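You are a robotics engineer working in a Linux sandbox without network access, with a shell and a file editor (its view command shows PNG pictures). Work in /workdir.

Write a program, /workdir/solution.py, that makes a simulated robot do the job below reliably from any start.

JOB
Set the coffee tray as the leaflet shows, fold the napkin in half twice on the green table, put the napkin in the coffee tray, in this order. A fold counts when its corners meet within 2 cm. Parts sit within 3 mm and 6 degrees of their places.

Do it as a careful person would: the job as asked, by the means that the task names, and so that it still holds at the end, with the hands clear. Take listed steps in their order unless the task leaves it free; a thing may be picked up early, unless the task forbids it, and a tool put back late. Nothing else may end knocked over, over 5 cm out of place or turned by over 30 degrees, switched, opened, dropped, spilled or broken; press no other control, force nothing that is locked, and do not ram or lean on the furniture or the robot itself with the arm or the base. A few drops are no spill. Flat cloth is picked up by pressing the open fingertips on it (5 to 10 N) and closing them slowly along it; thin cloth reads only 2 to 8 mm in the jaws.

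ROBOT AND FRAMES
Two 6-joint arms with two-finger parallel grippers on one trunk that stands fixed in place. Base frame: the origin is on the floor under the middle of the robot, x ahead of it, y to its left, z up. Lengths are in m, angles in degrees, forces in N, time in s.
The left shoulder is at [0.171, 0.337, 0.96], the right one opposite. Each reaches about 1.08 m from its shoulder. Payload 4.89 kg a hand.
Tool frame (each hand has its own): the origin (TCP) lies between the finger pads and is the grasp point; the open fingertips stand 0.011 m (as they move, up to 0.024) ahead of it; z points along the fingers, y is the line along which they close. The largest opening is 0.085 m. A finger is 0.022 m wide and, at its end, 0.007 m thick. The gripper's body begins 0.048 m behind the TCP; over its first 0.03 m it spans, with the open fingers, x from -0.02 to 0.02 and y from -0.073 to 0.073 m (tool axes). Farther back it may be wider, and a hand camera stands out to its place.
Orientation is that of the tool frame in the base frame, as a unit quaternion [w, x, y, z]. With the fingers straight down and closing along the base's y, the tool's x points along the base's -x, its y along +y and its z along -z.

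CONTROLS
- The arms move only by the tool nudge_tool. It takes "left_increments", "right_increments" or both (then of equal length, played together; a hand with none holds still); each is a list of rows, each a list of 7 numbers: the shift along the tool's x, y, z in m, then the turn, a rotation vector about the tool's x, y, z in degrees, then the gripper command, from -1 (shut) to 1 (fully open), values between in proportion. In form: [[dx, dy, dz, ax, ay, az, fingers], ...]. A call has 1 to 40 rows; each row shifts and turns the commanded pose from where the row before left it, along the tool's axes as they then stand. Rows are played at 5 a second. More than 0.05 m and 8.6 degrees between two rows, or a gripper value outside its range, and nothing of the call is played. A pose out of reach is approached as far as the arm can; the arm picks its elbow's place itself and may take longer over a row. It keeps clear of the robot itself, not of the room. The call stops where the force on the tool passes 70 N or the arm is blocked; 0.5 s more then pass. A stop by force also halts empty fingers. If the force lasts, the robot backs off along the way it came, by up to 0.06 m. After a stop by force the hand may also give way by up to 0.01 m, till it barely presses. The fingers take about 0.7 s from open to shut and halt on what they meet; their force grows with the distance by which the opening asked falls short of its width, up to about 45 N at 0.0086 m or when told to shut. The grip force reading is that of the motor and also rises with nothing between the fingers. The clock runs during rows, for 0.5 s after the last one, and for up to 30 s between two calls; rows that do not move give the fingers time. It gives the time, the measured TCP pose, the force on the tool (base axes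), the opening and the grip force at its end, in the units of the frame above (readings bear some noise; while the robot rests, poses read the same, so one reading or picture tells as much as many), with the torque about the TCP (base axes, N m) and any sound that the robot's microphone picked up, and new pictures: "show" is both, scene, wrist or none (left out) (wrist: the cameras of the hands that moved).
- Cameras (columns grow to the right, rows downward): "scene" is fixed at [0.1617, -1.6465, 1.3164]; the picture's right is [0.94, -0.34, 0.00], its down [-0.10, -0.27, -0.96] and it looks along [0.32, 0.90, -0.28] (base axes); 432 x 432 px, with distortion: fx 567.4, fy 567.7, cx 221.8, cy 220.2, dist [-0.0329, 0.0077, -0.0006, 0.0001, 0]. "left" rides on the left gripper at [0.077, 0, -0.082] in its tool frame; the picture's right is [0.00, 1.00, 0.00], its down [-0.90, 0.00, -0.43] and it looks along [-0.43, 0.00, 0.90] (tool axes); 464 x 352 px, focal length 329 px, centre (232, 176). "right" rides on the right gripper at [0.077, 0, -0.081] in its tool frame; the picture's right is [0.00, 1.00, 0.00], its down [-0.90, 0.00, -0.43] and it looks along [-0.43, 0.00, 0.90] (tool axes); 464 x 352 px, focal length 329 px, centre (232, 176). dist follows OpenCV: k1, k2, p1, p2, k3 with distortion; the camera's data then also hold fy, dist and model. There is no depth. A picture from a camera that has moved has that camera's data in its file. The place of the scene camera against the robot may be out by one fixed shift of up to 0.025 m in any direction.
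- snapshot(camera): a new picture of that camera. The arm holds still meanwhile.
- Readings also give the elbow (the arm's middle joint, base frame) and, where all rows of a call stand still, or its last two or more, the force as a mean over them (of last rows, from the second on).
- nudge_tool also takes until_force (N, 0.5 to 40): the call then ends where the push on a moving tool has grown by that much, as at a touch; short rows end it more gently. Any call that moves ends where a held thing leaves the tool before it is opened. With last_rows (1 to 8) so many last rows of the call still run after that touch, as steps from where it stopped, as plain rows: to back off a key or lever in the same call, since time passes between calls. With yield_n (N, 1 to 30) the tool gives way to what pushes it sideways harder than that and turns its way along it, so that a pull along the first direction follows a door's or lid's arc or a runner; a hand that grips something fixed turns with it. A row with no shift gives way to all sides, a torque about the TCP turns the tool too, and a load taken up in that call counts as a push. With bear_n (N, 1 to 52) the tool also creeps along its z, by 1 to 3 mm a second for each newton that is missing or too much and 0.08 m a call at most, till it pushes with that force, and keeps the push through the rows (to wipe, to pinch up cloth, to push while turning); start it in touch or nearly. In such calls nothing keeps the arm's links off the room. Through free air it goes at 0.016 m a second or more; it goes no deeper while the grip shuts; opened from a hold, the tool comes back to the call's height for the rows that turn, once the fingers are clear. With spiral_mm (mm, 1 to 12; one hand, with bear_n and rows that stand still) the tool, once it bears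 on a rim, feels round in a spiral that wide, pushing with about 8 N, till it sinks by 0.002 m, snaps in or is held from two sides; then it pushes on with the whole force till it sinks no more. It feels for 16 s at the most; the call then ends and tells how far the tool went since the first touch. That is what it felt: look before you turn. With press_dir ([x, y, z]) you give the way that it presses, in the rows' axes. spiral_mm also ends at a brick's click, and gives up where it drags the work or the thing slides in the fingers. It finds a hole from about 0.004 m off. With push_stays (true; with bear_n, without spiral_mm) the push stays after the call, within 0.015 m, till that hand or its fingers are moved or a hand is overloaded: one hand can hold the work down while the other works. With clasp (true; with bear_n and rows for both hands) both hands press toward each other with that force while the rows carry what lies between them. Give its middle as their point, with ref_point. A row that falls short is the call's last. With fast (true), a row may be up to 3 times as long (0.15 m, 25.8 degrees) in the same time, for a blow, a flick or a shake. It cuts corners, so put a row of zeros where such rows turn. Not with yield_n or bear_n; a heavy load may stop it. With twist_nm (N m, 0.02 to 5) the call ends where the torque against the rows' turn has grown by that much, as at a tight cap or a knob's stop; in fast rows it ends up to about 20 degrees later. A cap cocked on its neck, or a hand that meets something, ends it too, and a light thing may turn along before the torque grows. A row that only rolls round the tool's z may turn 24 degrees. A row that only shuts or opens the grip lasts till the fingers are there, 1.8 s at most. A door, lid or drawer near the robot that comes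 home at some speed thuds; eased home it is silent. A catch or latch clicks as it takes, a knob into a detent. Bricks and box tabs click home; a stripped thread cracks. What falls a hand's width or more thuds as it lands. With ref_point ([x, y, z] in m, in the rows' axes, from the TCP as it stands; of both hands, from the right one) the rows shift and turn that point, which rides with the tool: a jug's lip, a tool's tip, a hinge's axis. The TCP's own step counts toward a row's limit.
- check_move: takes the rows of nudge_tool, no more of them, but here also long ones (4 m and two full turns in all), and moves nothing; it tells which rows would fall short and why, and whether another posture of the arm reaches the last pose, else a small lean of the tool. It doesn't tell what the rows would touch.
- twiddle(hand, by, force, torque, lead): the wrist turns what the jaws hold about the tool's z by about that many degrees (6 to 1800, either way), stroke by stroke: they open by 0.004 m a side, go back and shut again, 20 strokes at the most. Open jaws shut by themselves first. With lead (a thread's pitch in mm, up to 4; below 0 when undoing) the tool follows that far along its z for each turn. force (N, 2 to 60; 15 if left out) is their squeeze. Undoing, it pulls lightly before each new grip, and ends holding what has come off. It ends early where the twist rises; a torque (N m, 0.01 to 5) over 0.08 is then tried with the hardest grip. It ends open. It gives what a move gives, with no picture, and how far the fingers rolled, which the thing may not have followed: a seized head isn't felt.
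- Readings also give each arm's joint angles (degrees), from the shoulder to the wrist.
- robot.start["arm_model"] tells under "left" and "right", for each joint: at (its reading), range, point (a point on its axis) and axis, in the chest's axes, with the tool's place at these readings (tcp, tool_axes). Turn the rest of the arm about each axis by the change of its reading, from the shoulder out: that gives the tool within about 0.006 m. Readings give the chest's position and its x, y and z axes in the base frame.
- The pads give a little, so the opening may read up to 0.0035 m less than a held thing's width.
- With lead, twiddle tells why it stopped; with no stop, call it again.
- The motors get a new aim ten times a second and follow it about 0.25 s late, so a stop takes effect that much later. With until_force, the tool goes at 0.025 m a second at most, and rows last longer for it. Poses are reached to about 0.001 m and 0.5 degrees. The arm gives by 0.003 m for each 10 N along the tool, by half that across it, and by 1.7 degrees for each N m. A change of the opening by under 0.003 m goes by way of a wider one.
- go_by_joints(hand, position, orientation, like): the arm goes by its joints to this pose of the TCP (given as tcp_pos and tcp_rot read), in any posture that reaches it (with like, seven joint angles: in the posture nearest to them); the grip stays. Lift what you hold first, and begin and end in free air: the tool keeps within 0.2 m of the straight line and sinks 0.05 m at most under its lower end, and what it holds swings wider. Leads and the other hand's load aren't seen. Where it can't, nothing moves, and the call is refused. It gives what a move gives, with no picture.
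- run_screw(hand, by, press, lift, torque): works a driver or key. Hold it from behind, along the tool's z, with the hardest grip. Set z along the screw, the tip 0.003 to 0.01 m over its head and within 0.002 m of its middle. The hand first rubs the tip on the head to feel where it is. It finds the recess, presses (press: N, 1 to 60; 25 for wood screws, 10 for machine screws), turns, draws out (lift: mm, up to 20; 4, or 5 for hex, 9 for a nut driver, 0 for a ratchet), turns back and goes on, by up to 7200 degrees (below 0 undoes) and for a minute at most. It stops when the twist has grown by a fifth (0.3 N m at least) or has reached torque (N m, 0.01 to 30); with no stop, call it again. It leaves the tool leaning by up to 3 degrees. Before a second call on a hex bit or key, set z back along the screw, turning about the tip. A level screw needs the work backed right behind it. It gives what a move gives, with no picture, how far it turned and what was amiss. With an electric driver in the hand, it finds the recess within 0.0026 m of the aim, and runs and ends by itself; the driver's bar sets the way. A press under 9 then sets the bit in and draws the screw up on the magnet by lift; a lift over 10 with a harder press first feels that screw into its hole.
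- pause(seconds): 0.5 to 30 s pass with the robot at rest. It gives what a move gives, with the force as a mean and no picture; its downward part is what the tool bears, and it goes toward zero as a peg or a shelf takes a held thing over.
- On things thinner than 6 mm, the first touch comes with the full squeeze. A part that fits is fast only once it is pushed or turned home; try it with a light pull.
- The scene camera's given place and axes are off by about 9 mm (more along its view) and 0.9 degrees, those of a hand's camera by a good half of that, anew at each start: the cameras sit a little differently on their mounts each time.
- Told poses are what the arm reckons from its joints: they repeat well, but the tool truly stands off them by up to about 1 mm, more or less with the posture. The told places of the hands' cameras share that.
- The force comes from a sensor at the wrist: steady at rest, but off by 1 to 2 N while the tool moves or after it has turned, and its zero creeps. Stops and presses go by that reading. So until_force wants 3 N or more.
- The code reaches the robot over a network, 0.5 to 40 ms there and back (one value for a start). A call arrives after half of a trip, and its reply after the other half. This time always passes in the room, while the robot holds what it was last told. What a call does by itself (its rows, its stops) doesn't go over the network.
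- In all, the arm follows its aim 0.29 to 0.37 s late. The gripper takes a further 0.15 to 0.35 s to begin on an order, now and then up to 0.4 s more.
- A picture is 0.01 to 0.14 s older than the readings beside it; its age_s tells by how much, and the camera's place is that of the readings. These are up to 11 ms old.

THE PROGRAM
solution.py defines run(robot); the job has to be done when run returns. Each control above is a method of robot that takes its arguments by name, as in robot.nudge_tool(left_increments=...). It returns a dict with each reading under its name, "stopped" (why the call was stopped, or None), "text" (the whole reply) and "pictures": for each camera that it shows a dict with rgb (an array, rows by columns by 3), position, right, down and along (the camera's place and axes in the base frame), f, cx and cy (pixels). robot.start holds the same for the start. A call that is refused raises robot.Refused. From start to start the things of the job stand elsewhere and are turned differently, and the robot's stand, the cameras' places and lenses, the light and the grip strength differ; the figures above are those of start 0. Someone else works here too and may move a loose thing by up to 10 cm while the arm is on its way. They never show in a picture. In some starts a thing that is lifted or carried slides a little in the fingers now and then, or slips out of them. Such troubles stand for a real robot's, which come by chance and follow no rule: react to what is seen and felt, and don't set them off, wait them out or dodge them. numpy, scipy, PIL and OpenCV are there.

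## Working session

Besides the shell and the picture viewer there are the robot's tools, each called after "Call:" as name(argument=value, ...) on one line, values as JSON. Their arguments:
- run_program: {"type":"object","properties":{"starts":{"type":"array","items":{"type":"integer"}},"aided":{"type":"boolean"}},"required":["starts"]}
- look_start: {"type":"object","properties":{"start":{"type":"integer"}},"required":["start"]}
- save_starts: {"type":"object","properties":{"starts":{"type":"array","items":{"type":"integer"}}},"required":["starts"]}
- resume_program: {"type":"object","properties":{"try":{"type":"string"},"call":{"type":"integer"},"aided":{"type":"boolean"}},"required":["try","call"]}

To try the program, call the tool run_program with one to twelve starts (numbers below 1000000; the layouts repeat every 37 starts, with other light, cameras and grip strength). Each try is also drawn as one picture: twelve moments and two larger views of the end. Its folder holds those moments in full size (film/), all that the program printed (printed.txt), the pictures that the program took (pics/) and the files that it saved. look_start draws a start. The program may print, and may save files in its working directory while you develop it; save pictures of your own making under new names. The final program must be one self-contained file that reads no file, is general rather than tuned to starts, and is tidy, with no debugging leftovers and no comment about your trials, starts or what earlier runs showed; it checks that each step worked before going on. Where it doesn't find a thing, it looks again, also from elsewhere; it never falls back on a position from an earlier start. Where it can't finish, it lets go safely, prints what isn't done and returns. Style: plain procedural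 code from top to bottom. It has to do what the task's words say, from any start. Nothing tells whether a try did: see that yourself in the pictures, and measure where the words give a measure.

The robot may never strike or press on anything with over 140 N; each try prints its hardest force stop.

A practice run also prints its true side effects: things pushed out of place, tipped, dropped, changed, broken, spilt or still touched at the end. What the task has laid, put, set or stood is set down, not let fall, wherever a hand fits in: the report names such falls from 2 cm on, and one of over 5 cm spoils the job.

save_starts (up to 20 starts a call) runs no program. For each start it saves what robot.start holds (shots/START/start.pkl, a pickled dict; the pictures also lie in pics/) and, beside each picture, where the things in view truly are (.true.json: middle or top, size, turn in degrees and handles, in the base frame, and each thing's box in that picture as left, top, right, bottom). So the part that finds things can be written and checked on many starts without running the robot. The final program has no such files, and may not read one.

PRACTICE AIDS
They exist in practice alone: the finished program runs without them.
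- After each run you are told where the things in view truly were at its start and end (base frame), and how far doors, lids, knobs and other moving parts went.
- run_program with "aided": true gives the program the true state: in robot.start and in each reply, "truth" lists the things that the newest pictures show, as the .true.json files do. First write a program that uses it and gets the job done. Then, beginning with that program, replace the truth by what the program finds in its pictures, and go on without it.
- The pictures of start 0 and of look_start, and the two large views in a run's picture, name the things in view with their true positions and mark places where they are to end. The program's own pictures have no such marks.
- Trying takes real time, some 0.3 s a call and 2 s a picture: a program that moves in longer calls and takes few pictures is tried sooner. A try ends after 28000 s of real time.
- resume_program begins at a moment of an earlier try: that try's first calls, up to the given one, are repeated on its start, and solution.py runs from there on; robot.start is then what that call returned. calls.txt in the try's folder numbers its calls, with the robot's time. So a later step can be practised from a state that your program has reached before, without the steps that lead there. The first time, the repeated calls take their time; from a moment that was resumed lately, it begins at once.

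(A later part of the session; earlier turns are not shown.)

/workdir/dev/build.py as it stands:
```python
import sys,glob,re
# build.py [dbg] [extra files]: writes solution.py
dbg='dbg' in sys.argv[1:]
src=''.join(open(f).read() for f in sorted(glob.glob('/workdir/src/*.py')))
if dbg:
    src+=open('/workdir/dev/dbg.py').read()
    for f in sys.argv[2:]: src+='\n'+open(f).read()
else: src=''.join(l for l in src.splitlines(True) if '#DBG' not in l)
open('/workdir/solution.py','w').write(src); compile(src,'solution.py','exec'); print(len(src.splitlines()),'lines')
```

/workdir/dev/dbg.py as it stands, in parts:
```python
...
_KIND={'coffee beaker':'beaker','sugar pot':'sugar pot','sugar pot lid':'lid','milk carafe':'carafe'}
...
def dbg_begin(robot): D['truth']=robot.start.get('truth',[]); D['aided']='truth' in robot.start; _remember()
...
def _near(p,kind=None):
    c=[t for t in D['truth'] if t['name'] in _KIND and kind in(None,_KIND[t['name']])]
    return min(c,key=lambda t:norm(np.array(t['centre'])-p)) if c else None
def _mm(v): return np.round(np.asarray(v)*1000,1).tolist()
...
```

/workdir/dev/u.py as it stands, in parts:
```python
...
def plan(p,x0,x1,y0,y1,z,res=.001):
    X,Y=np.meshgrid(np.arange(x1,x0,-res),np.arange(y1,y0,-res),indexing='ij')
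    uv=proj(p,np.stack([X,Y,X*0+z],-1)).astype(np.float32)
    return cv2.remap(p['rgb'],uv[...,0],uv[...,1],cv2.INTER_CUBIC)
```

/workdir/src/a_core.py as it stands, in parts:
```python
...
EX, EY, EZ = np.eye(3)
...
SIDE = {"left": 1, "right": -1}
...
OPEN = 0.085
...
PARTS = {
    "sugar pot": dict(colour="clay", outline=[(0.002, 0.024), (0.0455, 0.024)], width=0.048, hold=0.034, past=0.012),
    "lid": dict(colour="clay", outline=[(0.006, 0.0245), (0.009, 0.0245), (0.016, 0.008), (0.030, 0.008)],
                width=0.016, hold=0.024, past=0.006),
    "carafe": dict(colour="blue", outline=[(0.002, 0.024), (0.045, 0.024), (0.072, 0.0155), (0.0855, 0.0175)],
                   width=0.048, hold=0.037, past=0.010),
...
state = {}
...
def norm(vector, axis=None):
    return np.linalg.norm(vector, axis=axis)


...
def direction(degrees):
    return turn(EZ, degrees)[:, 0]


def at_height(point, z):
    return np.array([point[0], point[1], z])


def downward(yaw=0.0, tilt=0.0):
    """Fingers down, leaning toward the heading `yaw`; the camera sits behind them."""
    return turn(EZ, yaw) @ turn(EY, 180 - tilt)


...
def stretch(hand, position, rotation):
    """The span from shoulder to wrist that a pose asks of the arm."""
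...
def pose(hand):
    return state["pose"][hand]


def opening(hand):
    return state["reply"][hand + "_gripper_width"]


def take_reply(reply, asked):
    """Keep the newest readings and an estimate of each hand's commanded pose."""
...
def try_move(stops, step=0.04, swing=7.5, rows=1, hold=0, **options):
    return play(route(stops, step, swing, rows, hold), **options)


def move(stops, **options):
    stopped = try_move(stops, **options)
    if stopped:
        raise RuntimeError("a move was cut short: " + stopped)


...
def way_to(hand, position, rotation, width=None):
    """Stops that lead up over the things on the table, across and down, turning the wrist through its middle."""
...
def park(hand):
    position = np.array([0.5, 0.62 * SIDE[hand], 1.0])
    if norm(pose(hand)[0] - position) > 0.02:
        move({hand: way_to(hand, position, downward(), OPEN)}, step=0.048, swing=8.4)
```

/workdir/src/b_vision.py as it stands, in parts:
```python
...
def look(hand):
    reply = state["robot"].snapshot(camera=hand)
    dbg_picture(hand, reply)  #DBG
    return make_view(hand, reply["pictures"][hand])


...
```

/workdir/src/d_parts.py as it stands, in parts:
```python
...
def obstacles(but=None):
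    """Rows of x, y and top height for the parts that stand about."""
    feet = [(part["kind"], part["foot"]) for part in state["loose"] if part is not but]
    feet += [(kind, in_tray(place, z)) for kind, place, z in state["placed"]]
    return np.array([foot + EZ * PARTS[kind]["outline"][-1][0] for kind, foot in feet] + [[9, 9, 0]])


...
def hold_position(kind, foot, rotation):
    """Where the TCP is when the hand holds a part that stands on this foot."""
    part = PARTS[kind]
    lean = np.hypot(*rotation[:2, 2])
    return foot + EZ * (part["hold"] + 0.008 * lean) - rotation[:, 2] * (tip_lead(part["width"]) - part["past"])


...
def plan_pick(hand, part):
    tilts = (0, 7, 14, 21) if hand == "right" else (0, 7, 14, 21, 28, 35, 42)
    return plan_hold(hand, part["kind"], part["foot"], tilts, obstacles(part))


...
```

```bash
cd /workdir; for s in 13 3; do grep -B9 'RES LOST' runs/022_start$s/log.txt | grep -E 'found|  #.*->|gripped|carried' | cut -c1-170; done; cat > dev/t12.py <<'E'
import re,glob,numpy as np,sys
np.set_printoptions(precision=1,suppress=True,linewidth=200)
PL=[(.075,.108),(.075,.108),(-.015,.108),(-.103,.0947),(-.103,0),(-.103,-.0947)]
def P(t,k):
    a=np.radians(t[2]); return t[:2]+np.array([[np.cos(a),-np.sin(a)],[np.sin(a),np.cos(a)]])@PL[min(k,5)]
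nums=lambda s:np.array([float(x) for x in re.findall(r'-?\d+\.?\d*(?:e-?\d+)?',s)])
for f in sorted(glob.glob('runs/%s_*/log.txt'%sys.argv[1])):
    k=0; print(f)
    for l in open(f):
        if l.startswith('survey'): t=nums(l)[:3]
        if l.startswith('RES found right'): plan=nums(l.split('plan')[1]); kind=l.split()[3]
        if ' gripped' in l: g=nums(l.split('(')[1])[:3]
        if l.startswith('RES insert'): sh=nums(l)[0]
        if l.startswith('tray'):
            t2=nums(l)[:3]; print('   %-7s yaw %3.0f tilt %2.0f'%(kind,plan[1],plan[2]),'found err',plan[3:5],'inhand',g[:2],'short %.1f'%sh,'tray shift',(P(t2,k)-P(t,k))*1000); t=t2; k+=1
E
python dev/t12.py 022 | head -64
```

```text
  #38 52.1 left [0.9235 0.5741 0.7828] -> [0.9242, 0.5743, 0.7821] [-1.2, -0.3, 0.1] 0.0726 0.0 {'until_force': 8}
  #39 54.8 left [0.9238 0.5742 0.7826] -> [0.9243, 0.5742, 0.7822] [-0.8, -0.5, 0.5] 0.0475 19.5 
  #40 55.8 left [0.9239 0.5742 0.7824] -> [0.9242, 0.5742, 0.7822] [-0.7, -0.7, 0.7] 0.0475 19.4 
RES    gripped #41 w 0.0475 ([0.9, 1.0, 19.4], 0) 
  #42 58.0 left [0.9235 0.5741 0.8733] -> [0.9237, 0.5741, 0.8459] [-0.1, 0.4, -1.2] 0.0 14.9 
RES    carried #43 w 0.0 ([0.4, 1.2, 82.9], 0) 
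  #190 320.5 left [0.8468 0.4107 0.7838] -> [0.8472, 0.4107, 0.7833] [0.1, -0.7, -0.3] 0.0726 0.1 {'until_force': 8}
  #191 323.1 left [0.847  0.4107 0.7836] -> [0.8472, 0.4107, 0.7834] [-0.4, 0.1, -0.2] 0.0475 19.2 
  #192 324.1 left [0.847  0.4107 0.7835] -> [0.8472, 0.4107, 0.7834] [-0.4, -0.1, 0.0] 0.0475 19.5 
RES    gripped #193 w 0.0475 ([2.1, 1.3, 15.5], 0) 
  #194 326.7 left [0.8468 0.4108 0.8368] -> [0.8473, 0.4107, 0.8371] [-0.4, -0.5, 0.0] 0.0 16.4 
RES    carried #195 w 0.0 ([3.9, -62.6, 73.2], 90) 
RES    gripped #243 w 0.0467 ([1.9, 0.9, 15.9], 0) 
  #244 399.7 left [0.7497 0.5673 0.8368] -> [0.7499, 0.5675, 0.8364] [0.9, 0.2, -1.2] 0.0467 19.5 
RES    carried #245 w 0.0467 ([1.6, 1.0, 15.7], 0) 
  #246 401.8 left [0.7152 0.2169 0.8368] -> [0.7329, 0.3897, 0.8374] [0.5, 1.0, -0.6] 0.0 16.0 
RES    carried #247 w 0.0 ([-22.6, 56.2, 73.6], 90) 
  #38 55.0 left [0.8848 0.3229 0.7828] -> [0.8845, 0.3233, 0.7834] [0.1, 0.2, -0.1] 0.0724 0.0 {'until_force': 8}
  #39 57.6 left [0.8847 0.323  0.783 ] -> [0.8846, 0.3233, 0.7837] [0.3, -0.3, 0.1] 0.0481 27.6 
  #40 58.7 left [0.8846 0.3231 0.7833] -> [0.8846, 0.3233, 0.7837] [0.3, 0.0, 0.1] 0.0481 28.0 
RES    gripped #41 w 0.0481 ([-0.4, -0.2, 20.4], 0) 
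  #42 60.7 left [0.8848 0.3229 0.8733] -> [0.8849, 0.3231, 0.8684] [0.0, 0.0, -0.2] 0.0 23.2 
RES    carried #43 w 0.0 ([0.4, 4.7, 105.4], 0) 
runs/022_start1/log.txt
   sugar   yaw  50 tilt 14 found err [-2.3  1.2] inhand [3.1 0. ] short 0.1 tray shift [-0.1  0.6]
   lid     yaw  35 tilt 21 found err [0.  1.9] inhand [ 5.4 -0.6] short -0.7 tray shift [0.1 0.1]
   carafe  yaw  42 tilt 21 found err [-1.5  1.7] inhand [-2.  -0.4] short 0.3 tray shift [ 0.  -0.2]
   beaker  yaw  39 tilt  0 found err [-1.1  0.8] inhand [-0.4  0. ] short 7.6 tray shift [0.2 0.2]
   beaker  yaw  42 tilt  0 found err [-1.7  1.2] inhand [-0.5  0.2] short 2.5 tray shift [0.  0.1]
   beaker  yaw  42 tilt  0 found err [-2.1  0.7] inhand [-0.2  0.1] short 6.2 tray shift [-3.3  1. ]
runs/022_start10/log.txt
   sugar   yaw  38 tilt  0 found err [-0.9  1.4] inhand [-0.5  0.4] short -0.0 tray shift [0.4 0.5]
   lid     yaw  39 tilt  0 found err [-0.5  2. ] inhand [ 1.  -0.1] short -1.6 tray shift [-0.2 -0.4]
   carafe  yaw  43 tilt  0 found err [-0.2  1.4] inhand [ 0.8 -0.3] short 0.3 tray shift [-0.5  0.3]
   beaker  yaw  43 tilt  0 found err [-0.7  1.1] inhand [-0.1  0.3] short 0.3 tray shift [0.4 0.4]
   beaker  yaw  43 tilt  0 found err [-0.8  1.8] inhand [0.7 0. ] short -0.3 tray shift [-1.1  0.9]
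   beaker  yaw  43 tilt  0 found err [-1.1  1.3] inhand [-0.4 -0.5] short -0.5 tray shift [ 0.  -0.3]
runs/022_start11/log.txt
   sugar   yaw 101 tilt 21 found err [1.2 0.6] inhand [5.7 0.4] short 6.4 tray shift [-1.6 -0.2]
   lid     yaw  20 tilt 21 found err [2.8 0.3] inhand [ 6.8 -0.3] short -1.0 tray shift [ 0.2 -0.7]
   carafe  yaw  45 tilt 21 found err [2.9 0.1] inhand [0.7 0.5] short 6.4 tray shift [-0.5  0.4]
   beaker  yaw  49 tilt  0 found err [1.8 0.3] inhand [1.3 0.3] short 0.2 tray shift [ 0.1 -0.1]
   beaker  yaw  55 tilt 21 found err [2.3 1.5] inhand [6.1 0.3] short 7.5 tray shift [-1.7 -1.8]
   beaker  yaw  49 tilt  0 found err [2.4 1.1] inhand [1.3 0.5] short -0.7 tray shift [ 0.1 -0.3]
runs/022_start13/log.txt
   sugar   yaw  49 tilt 21 found err [-0.6  3.4] inhand [ 6.9 -1.1] short 6.7 tray shift [-0.8  2. ]
   lid     yaw  44 tilt 21 found err [0.8 3.7] inhand [ 7. -1.] short 5.8 tray shift [-2.1  1.1]
   carafe  yaw  44 tilt  7 found err [0.6 2.5] inhand [ 2.3 -0.7] short 0.3 tray shift [-1.3  0.8]
   beaker  yaw  44 tilt  7 found err [-0.2  3.2] inhand [ 4.3 -0.7] short 2.3 tray shift [-0.7  1.2]
runs/022_start2/log.txt
   sugar   yaw  47 tilt  0 found err [ 1.  -0.6] inhand [ 0.3 -0.3] short -0.4 tray shift [ 0.3 -1.3]
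   lid     yaw  47 tilt  0 found err [ 2.4 -0.5] inhand [0.3 0.1] short -1.6 tray shift [ 0. -0.]
   carafe  yaw  47 tilt  0 found err [ 1.5 -0.9] inhand [ 0.4 -0.6] short 0.9 tray shift [ 0.3 -1. ]
   beaker  yaw  47 tilt 21 found err [ 1.2 -0.1] inhand [ 5.5 -0.3] short 6.5 tray shift [-0.7 -0.9]
   beaker  yaw  47 tilt  0 found err [ 2.1 -0.7] inhand [ 0.1 -0.2] short 0.2 tray shift [ 0.2 -0.3]
   beaker  yaw  47 tilt  0 found err [ 1.2 -0.2] inhand [ 0.8 -0.3] short -0.0 tray shift [ 0.  -0.7]
runs/022_start22/log.txt
   sugar   yaw  50 tilt 14 found err [1.3 1.1] inhand [4.9 1.5] short 0.1 tray shift [ 0.2 -0.1]
   lid     yaw  46 tilt  0 found err [2.6 1.6] inhand [3. 1.] short -0.9 tray shift [0.  0.2]
   carafe  yaw  46 tilt  0 found err [3.1 1.1] inhand [3.6 0.7] short -0.0 tray shift [-1.1  0. ]
   beaker  yaw  46 tilt  0 found err [1.5 0.9] inhand [1.4 0.6] short 5.5 tray shift [-0.4  0.8]
   beaker  yaw  46 tilt  0 found err [2.2 1.3] inhand [1.7 0.6] short -0.1 tray shift [ 0.2 -0.1]
   beaker  yaw  46 tilt  0 found err [2.2 0.7] inhand [1.5 1.2] short -0.3 tray shift [-0.3  0.1]
runs/022_start3/log.txt
   sugar   yaw  40 tilt  0 found err [-0.2 -1. ] inhand [-0.6  0.3] short -0.5 tray shift [ 0.6 -0.2]
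   lid     yaw  40 tilt  0 found err [ 0.7 -0.1] inhand [0.1 0.8] short -1.4 tray shift [ 0.2 -0.2]
   carafe  yaw  40 tilt  0 found err [ 0.1 -0.6] inhand [0.1 0.3] short 6.4 tray shift [-2.4 -0.1]
   beaker  yaw  43 tilt  0 found err [-0.1 -0.5] inhand [-0.9  0.4] short 6.6 tray shift [-1.3 -0.5]
   beaker  yaw  36 tilt  7 found err [ 0.2 -0.6] inhand [0.7 0.6] short 7.3 tray shift [ 0.5 -2.3]
   beaker  yaw  47 tilt 14 found err [ 0.9 -1.2] inhand [2.6 0.5] short 0.2 tray shift [ 0.6 -0.5]
runs/022_start4/log.txt
   sugar   yaw  43 tilt 21 found err [-2.7  2. ] inhand [ 3.7 -1.2] short 0.0 tray shift [0.1 0.5]
   lid     yaw  49 tilt  0 found err [-2.   2.3] inhand [ 0.8 -1.1] short -0.9 tray shift [-0.6 -0.2]
   carafe  yaw  49 tilt  0 found err [-1.2  1.3] inhand [ 1.1 -0.9] short 7.3 tray shift [1.2 3.4]
   beaker  yaw  46 tilt  7 found err [-2.3  2.2] inhand [ 0.8 -1.1] short 0.9 tray shift [ 0.3 -0.1]
   beaker  yaw  52 tilt 21 found err [-2.4  2.3] inhand [ 5.1 -0.4] short 6.3 tray shift [-2.5  2. ]
   beaker  yaw  49 tilt  0 found err [-2.1  2.2] inhand [ 0.1 -1.3] short 12.5 tray shift [-0.8  1.3]
runs/022_start6/log.txt
   sugar   yaw  41 tilt 21 found err [-0.5  1.1] inhand [ 4.7 -0.1] short 7.6 tray shift [-0.3 -0.1]
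   lid     yaw  81 tilt  0 found err [-0.6  2.3] inhand [ 1.9 -0.1] short 5.2 tray shift [-1.3  1.1]
   carafe  yaw  91 tilt  0 found err [-0.   1.7] inhand [1.5 0.1] short 7.7 tray shift [-2.3  5. ]
   beaker  yaw  47 tilt  0 found err [-0.2  1.2] inhand [ 0.6 -0.8] short -0.3 tray shift [-0.1  0.1]
   beaker  yaw  42 tilt 14 found err [-0.   1.6] inhand [3.5 0.4] short 0.4 tray shift [-0.7  0.7]
   beaker  yaw  47 tilt  0 found err [-0.1  1.3] inhand [0.8 0.4] short 6.5 tray shift [-3.1 -0.2]
runs/022_start7/log.txt
   sugar   yaw  44 tilt  0 found err [1.  2.1] inhand [ 1.9 -0. ] short 7.2 tray shift [1.4 1.4]
   lid     yaw  44 tilt  0 found err [1.7 2.4] inhand [3.  0.1] short 5.6 tray shift [-2.7 -0. ]
```

```bash
cd /workdir; cat > dev/x_slip.py <<'E'
def run(robot):
    state.update(robot=robot, pose={}, green={}, loose=[], placed=[], grip={hand: OPEN for hand in SIDE}, mount={hand: np.zeros(6) for hand in SIDE})
    take_reply(robot.start, {}); dbg_begin(robot); h='left'; park('right')
    seen={(t['name'],*t['centre']) for t in robot.start['truth'] if t['name'] in _KIND}
    state['loose']=[dict(kind=_KIND[n],foot=np.array([x,y,.74])) for n,x,y,z in sorted(seen)]
    dead=set()
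    for i in range(24):
        k=i%len(state['loose']); part=state['loose'][k]; kind=part['kind']; W=PARTS[kind]['width']
        if k in dead: continue
        mode=(i+i//6)%3; H=(.033,.053)[(i//3)%2]
        plan=plan_pick(h,part)
        if not plan: continue
        R=downward(*plan[1:]); p=hold_position(kind,part['foot'],R)
        move({h:way_to(h,p+EZ*.06,R,W+.024)},step=.048,swing=8.4)
        look(h); t=_near(part['foot'],kind)
        if not t or t['tilt']>5 or norm((t['centre']-part['foot'])[:2])>.004:
            if t: part['foot']=at_height(t['centre'],.74)
            dbg('RES moved'); continue
        if try_move({h:[(p,None,None)]},step=.01,until_force=8): continue
        move({h:[(None,None,W-.006)]},rows=4); move({h:[(None,None,(0,W-.011,W-.006)[mode])]},rows=2)
        w0,f0=opening(h),state['reply'][h+'_grasp_force']; t0=state['reply']['time']; ph='lift'
        st=try_move({h:[(p+EZ*H,None,None)]},step=.015,hold=1)
        if not st:
            tops=obstacles(part); best=max(range(0,360,30),key=lambda a:min(.09,min(norm(tops[:,:2]-(part['foot']+direction(a)*s)[:2],1).min() for s in(.03,.06,.1)))-(stretch(h,p+direction(a)*.1,R)>.8))
            ph='carry'; st=try_move({h:[(p+EZ*H+direction(best)*s,None,None) for s in (.1,0,.1,0)]},step=.02,hold=1)
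        t1=state['reply']['time']-t0; w1=opening(h)
        look(h); q,Q=pose(h); t=_near(q,kind)
        drop=t and (q[2]-t['centre'][2])-(p[2]-.74-PARTS[kind]['outline'][-1][0]/2)
        dbg('RES',i,kind,'tilt',plan[2],'mode',mode,'H',H,'w',w0,w1,'f',f0,'drop',t and round(drop*1000),'part tilt',t and t['tilt'],('LOST %s %.1fs off %s'%(ph,t1,t and _mm((t['centre']-q)[:2])) if st else ''))
        if not st: try_move({h:[(p-EZ*.004,None,None)]},step=.005,until_force=4)
        elif t:
            part['foot']=at_height(t['centre'],.74)
            if t['tilt']>5: dead.add(k)
        move({h:[(None,None,W+.02)]},rows=2)
E
python dev/build.py dbg dev/x_slip.py
```

```text
918 lines
```

Call:
run_program(starts=[13,3,4,8,50,40], aided=true)

```text
start 13: the program ran to its end; ended at 470 s after 230 calls; force stops 0; side effects: none; picture: runs/023_start13/film.png
truly, at the start (base frame, m): coffee beaker middle [0.805, 0.554, 0.768], turned 17.0 degrees; coffee beaker middle [0.903, 0.3, 0.768], turned 43.0 degrees; coffee beaker middle [0.845, 0.413, 0.768], turned -146.0 degrees; sugar pot middle [0.923, 0.576, 0.763], turned -163.0 degrees; sugar pot lid middle [0.763, 0.245, 0.755], turned 52.0 degrees; milk carafe middle [0.99, 0.397, 0.783], turned -138.0 degrees; napkin middle [0.919, 0.057, 0.74], its own corners [[0.767, 0.219, 0.741], [0.758, -0.083, 0.741], [1.061, -0.098, 0.741], [1.071, 0.204, 0.741]], 100% lying open; green table top [1.035, 0.03, 0.74], turned -90.0 degrees; coffee tray top [0.891, -0.311, 0.746], turned -90.0 degrees; coffee tray middle [0.86, -0.28, 0.749], turned -90.0 degrees
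truly, at the end (base frame, m): coffee beaker middle [0.803, 0.554, 0.768], turned 19.0 degrees; coffee beaker middle [0.904, 0.303, 0.768], turned 37.0 degrees; coffee beaker middle [0.87, 0.449, 0.768], turned -132.0 degrees; sugar pot middle [0.979, 0.628, 0.763], turned -173.0 degrees; sugar pot lid middle [0.764, 0.246, 0.755], turned 50.0 degrees; milk carafe middle [0.99, 0.398, 0.783], turned -136.0 degrees; napkin middle [0.919, 0.057, 0.74], its own corners [[0.767, 0.219, 0.741], [0.758, -0.083, 0.741], [1.061, -0.098, 0.741], [1.071, 0.204, 0.741]], 100% lying open; green table top [1.035, 0.03, 0.74], turned -90.0 degrees; coffee tray top [0.891, -0.311, 0.746], turned -90.0 degrees

start 3: the program ran to its end; ended at 458 s after 224 calls; force stops 0; side effects: none; picture: runs/023_start3/film.png
truly, at the start (base frame, m): coffee beaker middle [0.668, 0.148, 0.768], turned -173.0 degrees; coffee beaker middle [0.815, 0.132, 0.768], turned 20.0 degrees; coffee beaker middle [0.705, 0.28, 0.768], turned 98.0 degrees; sugar pot middle [0.884, 0.322, 0.763], turned -67.0 degrees; sugar pot lid middle [0.781, 0.395, 0.755], turned 24.0 degrees; milk carafe middle [0.936, 0.145, 0.783], turned -100.0 degrees; napkin middle [0.822, -0.111, 0.74], its own corners [[0.656, 0.036, 0.741], [0.675, -0.266, 0.741], [0.978, -0.253, 0.741], [0.959, 0.049, 0.741]], 100% lying open; green table top [0.935, -0.12, 0.74], turned -90.0 degrees; coffee tray top [0.791, -0.461, 0.746], turned -90.0 degrees; coffee tray middle [0.76, -0.43, 0.749], turned -90.0 degrees
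truly, at the end (base frame, m): coffee beaker middle [0.668, 0.148, 0.768], turned -173.0 degrees; coffee beaker middle [0.814, 0.132, 0.768], turned 21.0 degrees; coffee beaker middle [0.757, 0.243, 0.768], turned 81.0 degrees; sugar pot middle [0.884, 0.322, 0.763], turned -72.0 degrees; sugar pot lid middle [0.781, 0.395, 0.755], turned 24.0 degrees; milk carafe middle [0.935, 0.145, 0.783], turned -100.0 degrees; napkin middle [0.822, -0.111, 0.74], its own corners [[0.656, 0.036, 0.741], [0.675, -0.266, 0.741], [0.978, -0.253, 0.741], [0.959, 0.049, 0.741]], 100% lying open; green table top [0.935, -0.12, 0.74], turned -90.0 degrees; coffee tray top [0.791, -0.461, 0.746], turned -90.0 degrees; coffee tray middle [0.76, -0.43, 0.749], turned -90.0 degrees; coffee packet middle [1.205, 0.46, 0.865], turned -83.0 degrees

start 4: the program ran to its end; ended at 481 s after 231 calls; force stops 0; side effects: none; picture: runs/023_start4/film.png
truly, at the start (base frame, m): coffee beaker middle [0.879, 0.397, 0.768], turned 55.0 degrees; coffee beaker middle [0.665, 0.362, 0.768], turned -83.0 degrees; coffee beaker middle [0.697, 0.251, 0.768], turned -93.0 degrees; sugar pot middle [0.786, 0.253, 0.763], turned 154.0 degrees; sugar pot lid middle [0.724, 0.571, 0.755], turned 120.0 degrees; milk carafe middle [0.725, 0.436, 0.783], turned -12.0 degrees; napkin middle [0.768, 0.038, 0.74], its own corners [[0.599, 0.182, 0.741], [0.624, -0.12, 0.741], [0.927, -0.1, 0.741], [0.902, 0.201, 0.741]], 100% lying open; coffee tray top [0.791, -0.311, 0.746], turned -90.0 degrees; coffee tray middle [0.76, -0.28, 0.749], turned -90.0 degrees
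truly, at the end (base frame, m): coffee beaker middle [0.878, 0.396, 0.768], turned 51.0 degrees; coffee beaker middle [0.632, 0.359, 0.768], turned -82.0 degrees; coffee beaker middle [0.698, 0.254, 0.768], turned -90.0 degrees; sugar pot middle [0.788, 0.253, 0.763], turned 153.0 degrees; sugar pot lid middle [0.726, 0.571, 0.755], turned 116.0 degrees; milk carafe middle [0.727, 0.436, 0.783], turned -14.0 degrees; napkin middle [0.768, 0.038, 0.74], its own corners [[0.599, 0.182, 0.741], [0.624, -0.12, 0.741], [0.927, -0.1, 0.741], [0.902, 0.201, 0.741]], 100% lying open; green table top [0.935, 0.03, 0.74], turned -90.0 degrees; coffee tray top [0.791, -0.311, 0.746], turned -90.0 degrees

start 8: the program ran to its end; ended at 471 s after 238 calls; force stops 0; side effects: none; picture: runs/023_start8/film.png
truly, at the start (base frame, m): coffee beaker middle [0.812, 0.334, 0.768], turned -34.0 degrees; coffee beaker middle [0.683, 0.328, 0.768], turned -173.0 degrees; coffee beaker middle [0.693, 0.544, 0.768], turned -128.0 degrees; sugar pot middle [0.693, 0.249, 0.763], turned -133.0 degrees; sugar pot lid middle [0.818, 0.474, 0.755], turned -40.0 degrees; milk carafe middle [0.743, 0.424, 0.783], turned -176.0 degrees; napkin middle [0.827, 0.038, 0.74], its own corners [[0.671, 0.195, 0.741], [0.67, -0.107, 0.741], [0.974, -0.113, 0.741], [0.974, 0.189, 0.741]], 100% lying open; green table top [0.985, 0.03, 0.74], turned -90.0 degrees; coffee tray top [0.841, -0.311, 0.746], turned -90.0 degrees; coffee tray middle [0.81, -0.28, 0.749], turned -90.0 degrees
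truly, at the end (base frame, m): coffee beaker middle [0.842, 0.354, 0.768], turned -20.0 degrees; coffee beaker middle [0.685, 0.327, 0.768], turned -174.0 degrees; coffee beaker middle [0.696, 0.545, 0.768], turned -126.0 degrees; sugar pot middle [0.694, 0.25, 0.763], turned -130.0 degrees; sugar pot lid middle [0.906, 0.465, 0.755], turned -39.0 degrees; milk carafe middle [0.749, 0.421, 0.783], turned -165.0 degrees; napkin middle [0.827, 0.038, 0.74], its own corners [[0.671, 0.195, 0.741], [0.67, -0.107, 0.741], [0.974, -0.113, 0.741], [0.974, 0.189, 0.741]], 100% lying open; green table top [0.985, 0.03, 0.74], turned -90.0 degrees; coffee tray top [0.841, -0.311, 0.746], turned -90.0 degrees; coffee packet middle [1.255, 0.61, 0.865], turned -83.0 degrees

start 50: the program ran to its end; ended at 496 s after 241 calls; force stops 0; side effects: none; picture: runs/023_start50/film.png
truly, at the start (base frame, m): coffee beaker middle [0.805, 0.554, 0.768], turned 17.0 degrees; coffee beaker middle [0.903, 0.3, 0.768], turned 43.0 degrees; coffee beaker middle [0.845, 0.413, 0.768], turned -146.0 degrees; sugar pot middle [0.923, 0.576, 0.763], turned -163.0 degrees; sugar pot lid middle [0.763, 0.245, 0.755], turned 52.0 degrees; milk carafe middle [0.99, 0.397, 0.783], turned -138.0 degrees; napkin middle [0.919, 0.057, 0.74], its own corners [[0.767, 0.219, 0.741], [0.758, -0.083, 0.741], [1.061, -0.098, 0.741], [1.071, 0.204, 0.741]], 100% lying open; green table top [1.035, 0.03, 0.74], turned -90.0 degrees; coffee tray top [0.891, -0.311, 0.746], turned -90.0 degrees; coffee tray middle [0.86, -0.28, 0.749], turned -90.0 degrees
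truly, at the end (base frame, m): coffee beaker middle [0.804, 0.554, 0.768], turned 18.0 degrees; coffee beaker middle [0.903, 0.3, 0.768], turned 43.0 degrees; coffee beaker middle [0.846, 0.413, 0.768], turned -146.0 degrees; sugar pot middle [0.924, 0.576, 0.763], turned -163.0 degrees; sugar pot lid middle [0.763, 0.245, 0.755], turned 52.0 degrees; milk carafe middle [0.99, 0.397, 0.783], turned -137.0 degrees; napkin middle [0.919, 0.057, 0.74], its own corners [[0.767, 0.219, 0.741], [0.758, -0.083, 0.741], [1.061, -0.098, 0.741], [1.071, 0.204, 0.741]], 100% lying open; green table top [1.035, 0.03, 0.74], turned -90.0 degrees; coffee tray top [0.891, -0.311, 0.746], turned -90.0 degrees

start 40: the program ran to its end; ended at 442 s after 228 calls; force stops 0; side effects: none; picture: runs/023_start40/film.png
truly, at the start (base frame, m): coffee beaker middle [0.668, 0.148, 0.768], turned -173.0 degrees; coffee beaker middle [0.815, 0.132, 0.768], turned 20.0 degrees; coffee beaker middle [0.705, 0.28, 0.768], turned 98.0 degrees; sugar pot middle [0.884, 0.322, 0.763], turned -67.0 degrees; sugar pot lid middle [0.781, 0.395, 0.755], turned 24.0 degrees; milk carafe middle [0.936, 0.145, 0.783], turned -100.0 degrees; napkin middle [0.822, -0.111, 0.74], its own corners [[0.656, 0.036, 0.741], [0.675, -0.266, 0.741], [0.978, -0.253, 0.741], [0.959, 0.049, 0.741]], 100% lying open; green table top [0.935, -0.12, 0.74], turned -90.0 degrees; coffee tray top [0.791, -0.461, 0.746], turned -90.0 degrees; coffee tray middle [0.76, -0.43, 0.749], turned -90.0 degrees
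truly, at the end (base frame, m): coffee beaker middle [0.67, 0.149, 0.768], turned -171.0 degrees; coffee beaker middle [0.815, 0.131, 0.768], turned 24.0 degrees; coffee beaker middle [0.706, 0.279, 0.768], turned 98.0 degrees; sugar pot middle [0.885, 0.32, 0.763], turned -73.0 degrees; sugar pot lid middle [0.853, 0.481, 0.756], turned -21.0 degrees; milk carafe middle [0.939, 0.133, 0.783], turned -98.0 degrees; napkin middle [0.822, -0.111, 0.74], its own corners [[0.656, 0.036, 0.741], [0.675, -0.266, 0.741], [0.978, -0.253, 0.741], [0.959, 0.049, 0.741]], 100% lying open; green table top [0.935, -0.12, 0.74], turned -90.0 degrees; coffee tray top [0.791, -0.461, 0.746], turned -90.0 degrees; coffee tray middle [0.76, -0.43, 0.749], turned -90.0 degrees; coffee packet middle [1.205, 0.46, 0.865], turned -83.0 degrees
```

```bash
cd /workdir; for d in runs/023_*; do echo "== $d $(grep -c 'RES [0-9]' $d/log.txt) $(grep 'RES [0-9]' $d/log.txt | head -3 | sed 's/.* f \([0-9.]*\).*/\1/' | xargs)"; grep RES $d/log.txt | grep -vE 'drop (-1|0|1|2) part tilt [012] $'; done
```

```text
== runs/023_start13 23 19.3 19.3 12.2
RES 2 beaker tilt 0 mode 2 H 0.033 w 0.0471 0.0422 f 12.2 drop 34 part tilt 0 LOST lift 2.5s off [1.4, 1.5]
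RES moved
RES 9 carafe tilt 7 mode 1 H 0.053 w 0.0464 0.0464 f 19.4 drop 3 part tilt 0 
RES 14 beaker tilt 0 mode 1 H 0.033 w 0.0464 0.0464 f 20.0 drop 3 part tilt 0 
RES 19 beaker tilt 0 mode 1 H 0.033 w 0.0479 0.0376 f 19.6 drop 35 part tilt 0 LOST carry 3.9s off [1.7, -4.3]
RES 20 beaker tilt 0 mode 2 H 0.033 w 0.0464 0.0464 f 10.0 drop 24 part tilt 0 
== runs/023_start3 22 28.2 17.2 28.4
RES moved
RES moved
RES 13 beaker tilt 0 mode 0 H 0.033 w 0.0475 0.0 f 28.0 drop 34 part tilt 1 LOST carry 4.5s off [16.0, -43.2]
== runs/023_start4 23 36.2 36.3 21.8
RES 0 beaker tilt 0 mode 0 H 0.033 w 0.0479 0.0 f 36.2 drop 36 part tilt 0 LOST carry 3.9s off [14.6, -22.8]
RES 3 carafe tilt 0 mode 0 H 0.053 w 0.0469 0.0465 f 35.5 drop 3 part tilt 0 
RES moved
RES 8 beaker tilt 0 mode 0 H 0.033 w 0.0479 0.0475 f 36.6 drop 28 part tilt 0 
RES 9 carafe tilt 0 mode 1 H 0.053 w 0.0465 0.0465 f 36.6 drop 7 part tilt 0 
RES 15 carafe tilt 0 mode 2 H 0.053 w 0.0465 0.0465 f 18.3 drop 4 part tilt 0 
RES 19 beaker tilt 0 mode 1 H 0.033 w 0.0465 0.0399 f 36.0 drop 34 part tilt 0 LOST carry 2.3s off [1.8, 3.5]
== runs/023_start40 23 20.2 20.1 12.4
RES 3 carafe tilt 7 mode 0 H 0.053 w 0.0475 0.0351 f 20.8 drop 51 part tilt 6 
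RES 4 sugar pot tilt 0 mode 1 H 0.053 w 0.0481 0.0375 f 20.5 drop 52 part tilt 0 LOST lift 1.9s off [-0.1, 0.1]
RES 6 beaker tilt 0 mode 1 H 0.033 w 0.0481 0.0373 f 19.8 drop 34 part tilt 0 LOST lift 2.7s off [0.8, 1.8]
RES moved
RES 23 lid tilt 0 mode 2 H 0.053 w 0.0173 0.0105 f 17.6 drop 52 part tilt 132 LOST carry 4.5s off [55.7, 77.1]
== runs/023_start50 24 28.3 28.5 17.5
== runs/023_start8 24 19.3 19.1 13.6
RES 6 beaker tilt 0 mode 1 H 0.033 w 0.0464 0.0464 f 19.2 drop 30 part tilt 0 
RES 8 beaker tilt 0 mode 0 H 0.033 w 0.0481 0.0 f 19.5 drop 37 part tilt 0 LOST carry 4.0s off [-10.2, 20.4]
RES 9 carafe tilt 0 mode 1 H 0.053 w 0.0471 0.0372 f 18.9 drop 51 part tilt 5 LOST carry 2.3s off [4.9, -4.1]
RES 11 lid tilt 0 mode 0 H 0.053 w 0.0173 0.0173 f 19.3 drop 0 part tilt 3 
RES 15 carafe tilt 0 mode 2 H 0.053 w 0.0464 0.0464 f 9.7 drop 9 part tilt 0 
RES 20 beaker tilt 0 mode 2 H 0.033 w 0.0471 0.0464 f 11.2 drop 3 part tilt 0 
RES 23 lid tilt 0 mode 2 H 0.053 w 0.0173 0.0091 f 13.8 drop 52 part tilt 0 LOST carry 4.2s off [66.0, -9.1]
```

```bash
cd /workdir && ls && wc -l src/*.py && cat src/a_core.py
```

```text
dev
pics
runs
shots
solution.py
src
start0
  213 src/a_core.py
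  297 src/b_vision.py
   96 src/c_survey.py
  223 src/d_parts.py
   13 src/z_main.py
  842 total
"""Set the coffee tray, fold the napkin twice and lay it in the tray.

Lengths are in metres and angles in degrees, in the robot's base frame.
"""
import cv2
import numpy as np
from scipy.optimize import least_squares
from scipy.spatial.transform import Rotation

EX, EY, EZ = np.eye(3)
RING = np.array([(np.cos(angle), np.sin(angle), 0) for angle in np.radians(np.arange(0, 360, 5))])
SIDE = {"left": 1, "right": -1}
OTHER = {"left": "right", "right": "left"}
OPEN = 0.085
REACH = 0.80
CAMERA_PLACE = np.array([0.077, 0.0, -0.082])
CAMERA_ALONG = np.array([-0.43, 0.0, 0.903])

TABLE_Z = 0.74
CLOTH_Z = 0.7412
TRAY_FLOOR_Z = 0.746
TRAY_TOP_Z = 0.758
TRAVEL_Z = 0.89

# The tray in its own frame.
TRAY_HALF = np.array([0.138, 0.143])
RECESS = np.array([0.031, -0.031])
RECESS_HALF = np.array([0.098, 0.103])
POCKET_RADIUS = 0.025

# The leaflet's steps: the part, its place in the tray and the height of its foot there.
LEAFLET = [
    ("sugar pot", (0.075, 0.108), TRAY_FLOOR_Z),
    ("lid", (0.075, 0.108), TRAY_FLOOR_Z + 0.040),
    ("carafe", (-0.015, 0.108), TRAY_FLOOR_Z),
    ("beaker", (-0.103, 0.0947), TRAY_FLOOR_Z),
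    ("beaker", (-0.103, 0.0), TRAY_FLOOR_Z),
    ("beaker", (-0.103, -0.0947), TRAY_FLOOR_Z),
]

# Each part: its colour, its outline as (height, radius), and how it is held: the
# width and height of the hold, and how far the fingertips reach past it.
PARTS = {
    "sugar pot": dict(colour="clay", outline=[(0.002, 0.024), (0.0455, 0.024)], width=0.048, hold=0.034, past=0.012),
    "lid": dict(colour="clay", outline=[(0.006, 0.0245), (0.009, 0.0245), (0.016, 0.008), (0.030, 0.008)],
                width=0.016, hold=0.024, past=0.006),
    "carafe": dict(colour="blue", outline=[(0.002, 0.024), (0.045, 0.024), (0.072, 0.0155), (0.0855, 0.0175)],
                   width=0.048, hold=0.037, past=0.010),
    "beaker": dict(colour="white", outline=[(0.002, 0.024), (0.0555, 0.024)], width=0.048, hold=0.038, past=0.015),
}
PART_RADIUS = 0.0245

NAPKIN = 0.303

state = {}


# ---------------------------------------------------------------- geometry

def norm(vector, axis=None):
    return np.linalg.norm(vector, axis=axis)


def turn(axis, degrees):
    return Rotation.from_rotvec(np.radians(degrees) * np.asarray(axis, float)).as_matrix()


def heading(vector):
    return np.degrees(np.arctan2(vector[1], vector[0]))


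def direction(degrees):
    return turn(EZ, degrees)[:, 0]


def at_height(point, z):
    return np.array([point[0], point[1], z])


def downward(yaw=0.0, tilt=0.0):
    """Fingers down, leaning toward the heading `yaw`; the camera sits behind them."""
    return turn(EZ, yaw) @ turn(EY, 180 - tilt)


def tip_lead(opening):
    """How far the fingertips stand ahead of the TCP."""
    return float(np.interp(opening, [0.02, 0.04, 0.06, OPEN], [0.024, 0.0222, 0.0187, 0.011]))


def stretch(hand, position, rotation):
    """The span from shoulder to wrist that a pose asks of the arm."""
    wrist = position - 0.242 * rotation[:, 2] - [0.06, 0.42 * SIDE[hand], 0.96]
    angle = np.arctan2(wrist[1], wrist[0]) + SIDE[hand] * np.arcsin(0.134 / max(np.hypot(*wrist[:2]), 0.135))
    outward = np.array([np.cos(angle), np.sin(angle), 0])
    link = np.cross(rotation[:, 2], np.cross(EZ, outward))
    joint = wrist - 0.1 * link / norm(link)
    return np.hypot(joint @ outward, joint[2])


def from_shoulder(hand, point):
    return heading(np.asarray(point)[:2] - [0.06, 0.42 * SIDE[hand]])


def in_tray(place, z, tray=None):
    x, y, yaw = state["tray"] if tray is None else tray
    return np.array([x, y, 0]) + turn(EZ, yaw) @ at_height(place, z)


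# ------------------------------------------------------------------ motion

def pose(hand):
    return state["pose"][hand]


def opening(hand):
    return state["reply"][hand + "_gripper_width"]


def take_reply(reply, asked):
    """Keep the newest readings and an estimate of each hand's commanded pose."""
    state["reply"] = reply
    for hand in SIDE:
        position = np.array(reply[hand + "_tcp_pos"], float)
        rotation = Rotation.from_quat(np.roll(reply[hand + "_tcp_rot"], -1)).as_matrix()
        if hand in asked and not reply["stopped"]:
            shift = position - asked[hand][0]
            twist = Rotation.from_matrix(asked[hand][1].T @ rotation).as_rotvec()
            if norm(shift) < 0.0015 and norm(twist) < 0.012:
                position = asked[hand][0] + 0.35 * shift
                rotation = asked[hand][1] @ Rotation.from_rotvec(0.35 * twist).as_matrix()
        state["pose"][hand] = position, rotation


def play(paths, **options):
    """Run each hand through its list of (position, rotation, opening); tell why it stopped, if it did."""
    length = len(next(iter(paths.values())))
    for first in range(0, length, 38):
        rows, asked = {}, {}
        for hand, path in paths.items():
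            position, rotation = pose(hand)
            rows[hand + "_increments"] = []
            for goal, aim, width in path[first:first + 38]:
                rows[hand + "_increments"].append([
                    *(rotation.T @ (goal - position)).tolist(),
                    *Rotation.from_matrix(rotation.T @ aim).as_rotvec(degrees=True).tolist(),
                    float(np.clip(2 * width / OPEN - 1, -1, 1))])
                position, rotation = goal, aim
            asked[hand] = position, rotation
            state["grip"][hand] = width
        take_reply(state["robot"].nudge_tool(**rows, **options), asked)
        dbg_call(asked, options)  #DBG
        if state["reply"]["stopped"]:
            return state["reply"]["stopped"]
        if not options and any(norm(pose(hand)[0] - asked[hand][0]) > 0.015 for hand in paths):
            return "out of reach"
    return None


def line(start, end, count):
    """`count` even steps from one (position, rotation, opening) to another."""
    twist = Rotation.from_matrix(start[1].T @ end[1]).as_rotvec()
    return [(start[0] + (end[0] - start[0]) * t, start[1] @ Rotation.from_rotvec(twist * t).as_matrix(),
             start[2] + (end[2] - start[2]) * t) for t in np.arange(1, count + 1) / count]


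def route(stops, step=0.04, swing=7.5, rows=1, hold=0):
    """Paths for the hands through their lists of stops; None keeps what the stop before had."""
    paths = {hand: [] for hand in stops}
    last = {hand: (*pose(hand), state["grip"][hand]) for hand in stops}
    for goals in zip(*stops.values()):
        goals = {hand: tuple(old if new is None else np.asarray(new, float) for old, new in zip(last[hand], goal))
                 for hand, goal in zip(stops, goals)}
        count = rows
        for hand, goal in goals.items():
            angle = np.degrees(Rotation.from_matrix(last[hand][1].T @ goal[1]).magnitude())
            count = max(count, int(np.ceil(max(norm(goal[0] - last[hand][0]) / step, angle / swing))))
        for hand in stops:
            paths[hand] += line(last[hand], goals[hand], count)
        last = goals
    return {hand: path + path[-1:] * hold for hand, path in paths.items()}


def try_move(stops, step=0.04, swing=7.5, rows=1, hold=0, **options):
    return play(route(stops, step, swing, rows, hold), **options)


def move(stops, **options):
    stopped = try_move(stops, **options)
    if stopped:
        raise RuntimeError("a move was cut short: " + stopped)


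def yaw_of(rotation):
    return heading(-rotation[:, 0] + rotation[:, 2] * abs(rotation[2, 0]))


def way_to(hand, position, rotation, width=None):
    """Stops that lead up over the things on the table, across and down, turning the wrist through its middle."""
    start, now = pose(hand)
    first, last = (at_height(point, max(TRAVEL_Z, point[2])) for point in (start, position))
    stops = [(first, None, None)] if start[2] < TRAVEL_Z - 0.002 else []
    if abs(yaw_of(now) - yaw_of(rotation)) > 150:
        stops.append(((first + last) / 2, downward((yaw_of(now) + yaw_of(rotation)) / 2, 10), width))
    stops.append((last, rotation, width))
    if position[2] < TRAVEL_Z - 0.002:
        stops.append((position, None, None))
    return stops


def park(hand):
    position = np.array([0.5, 0.62 * SIDE[hand], 1.0])
    if norm(pose(hand)[0] - position) > 0.02:
        move({hand: way_to(hand, position, downward(), OPEN)}, step=0.048, swing=8.4)
```

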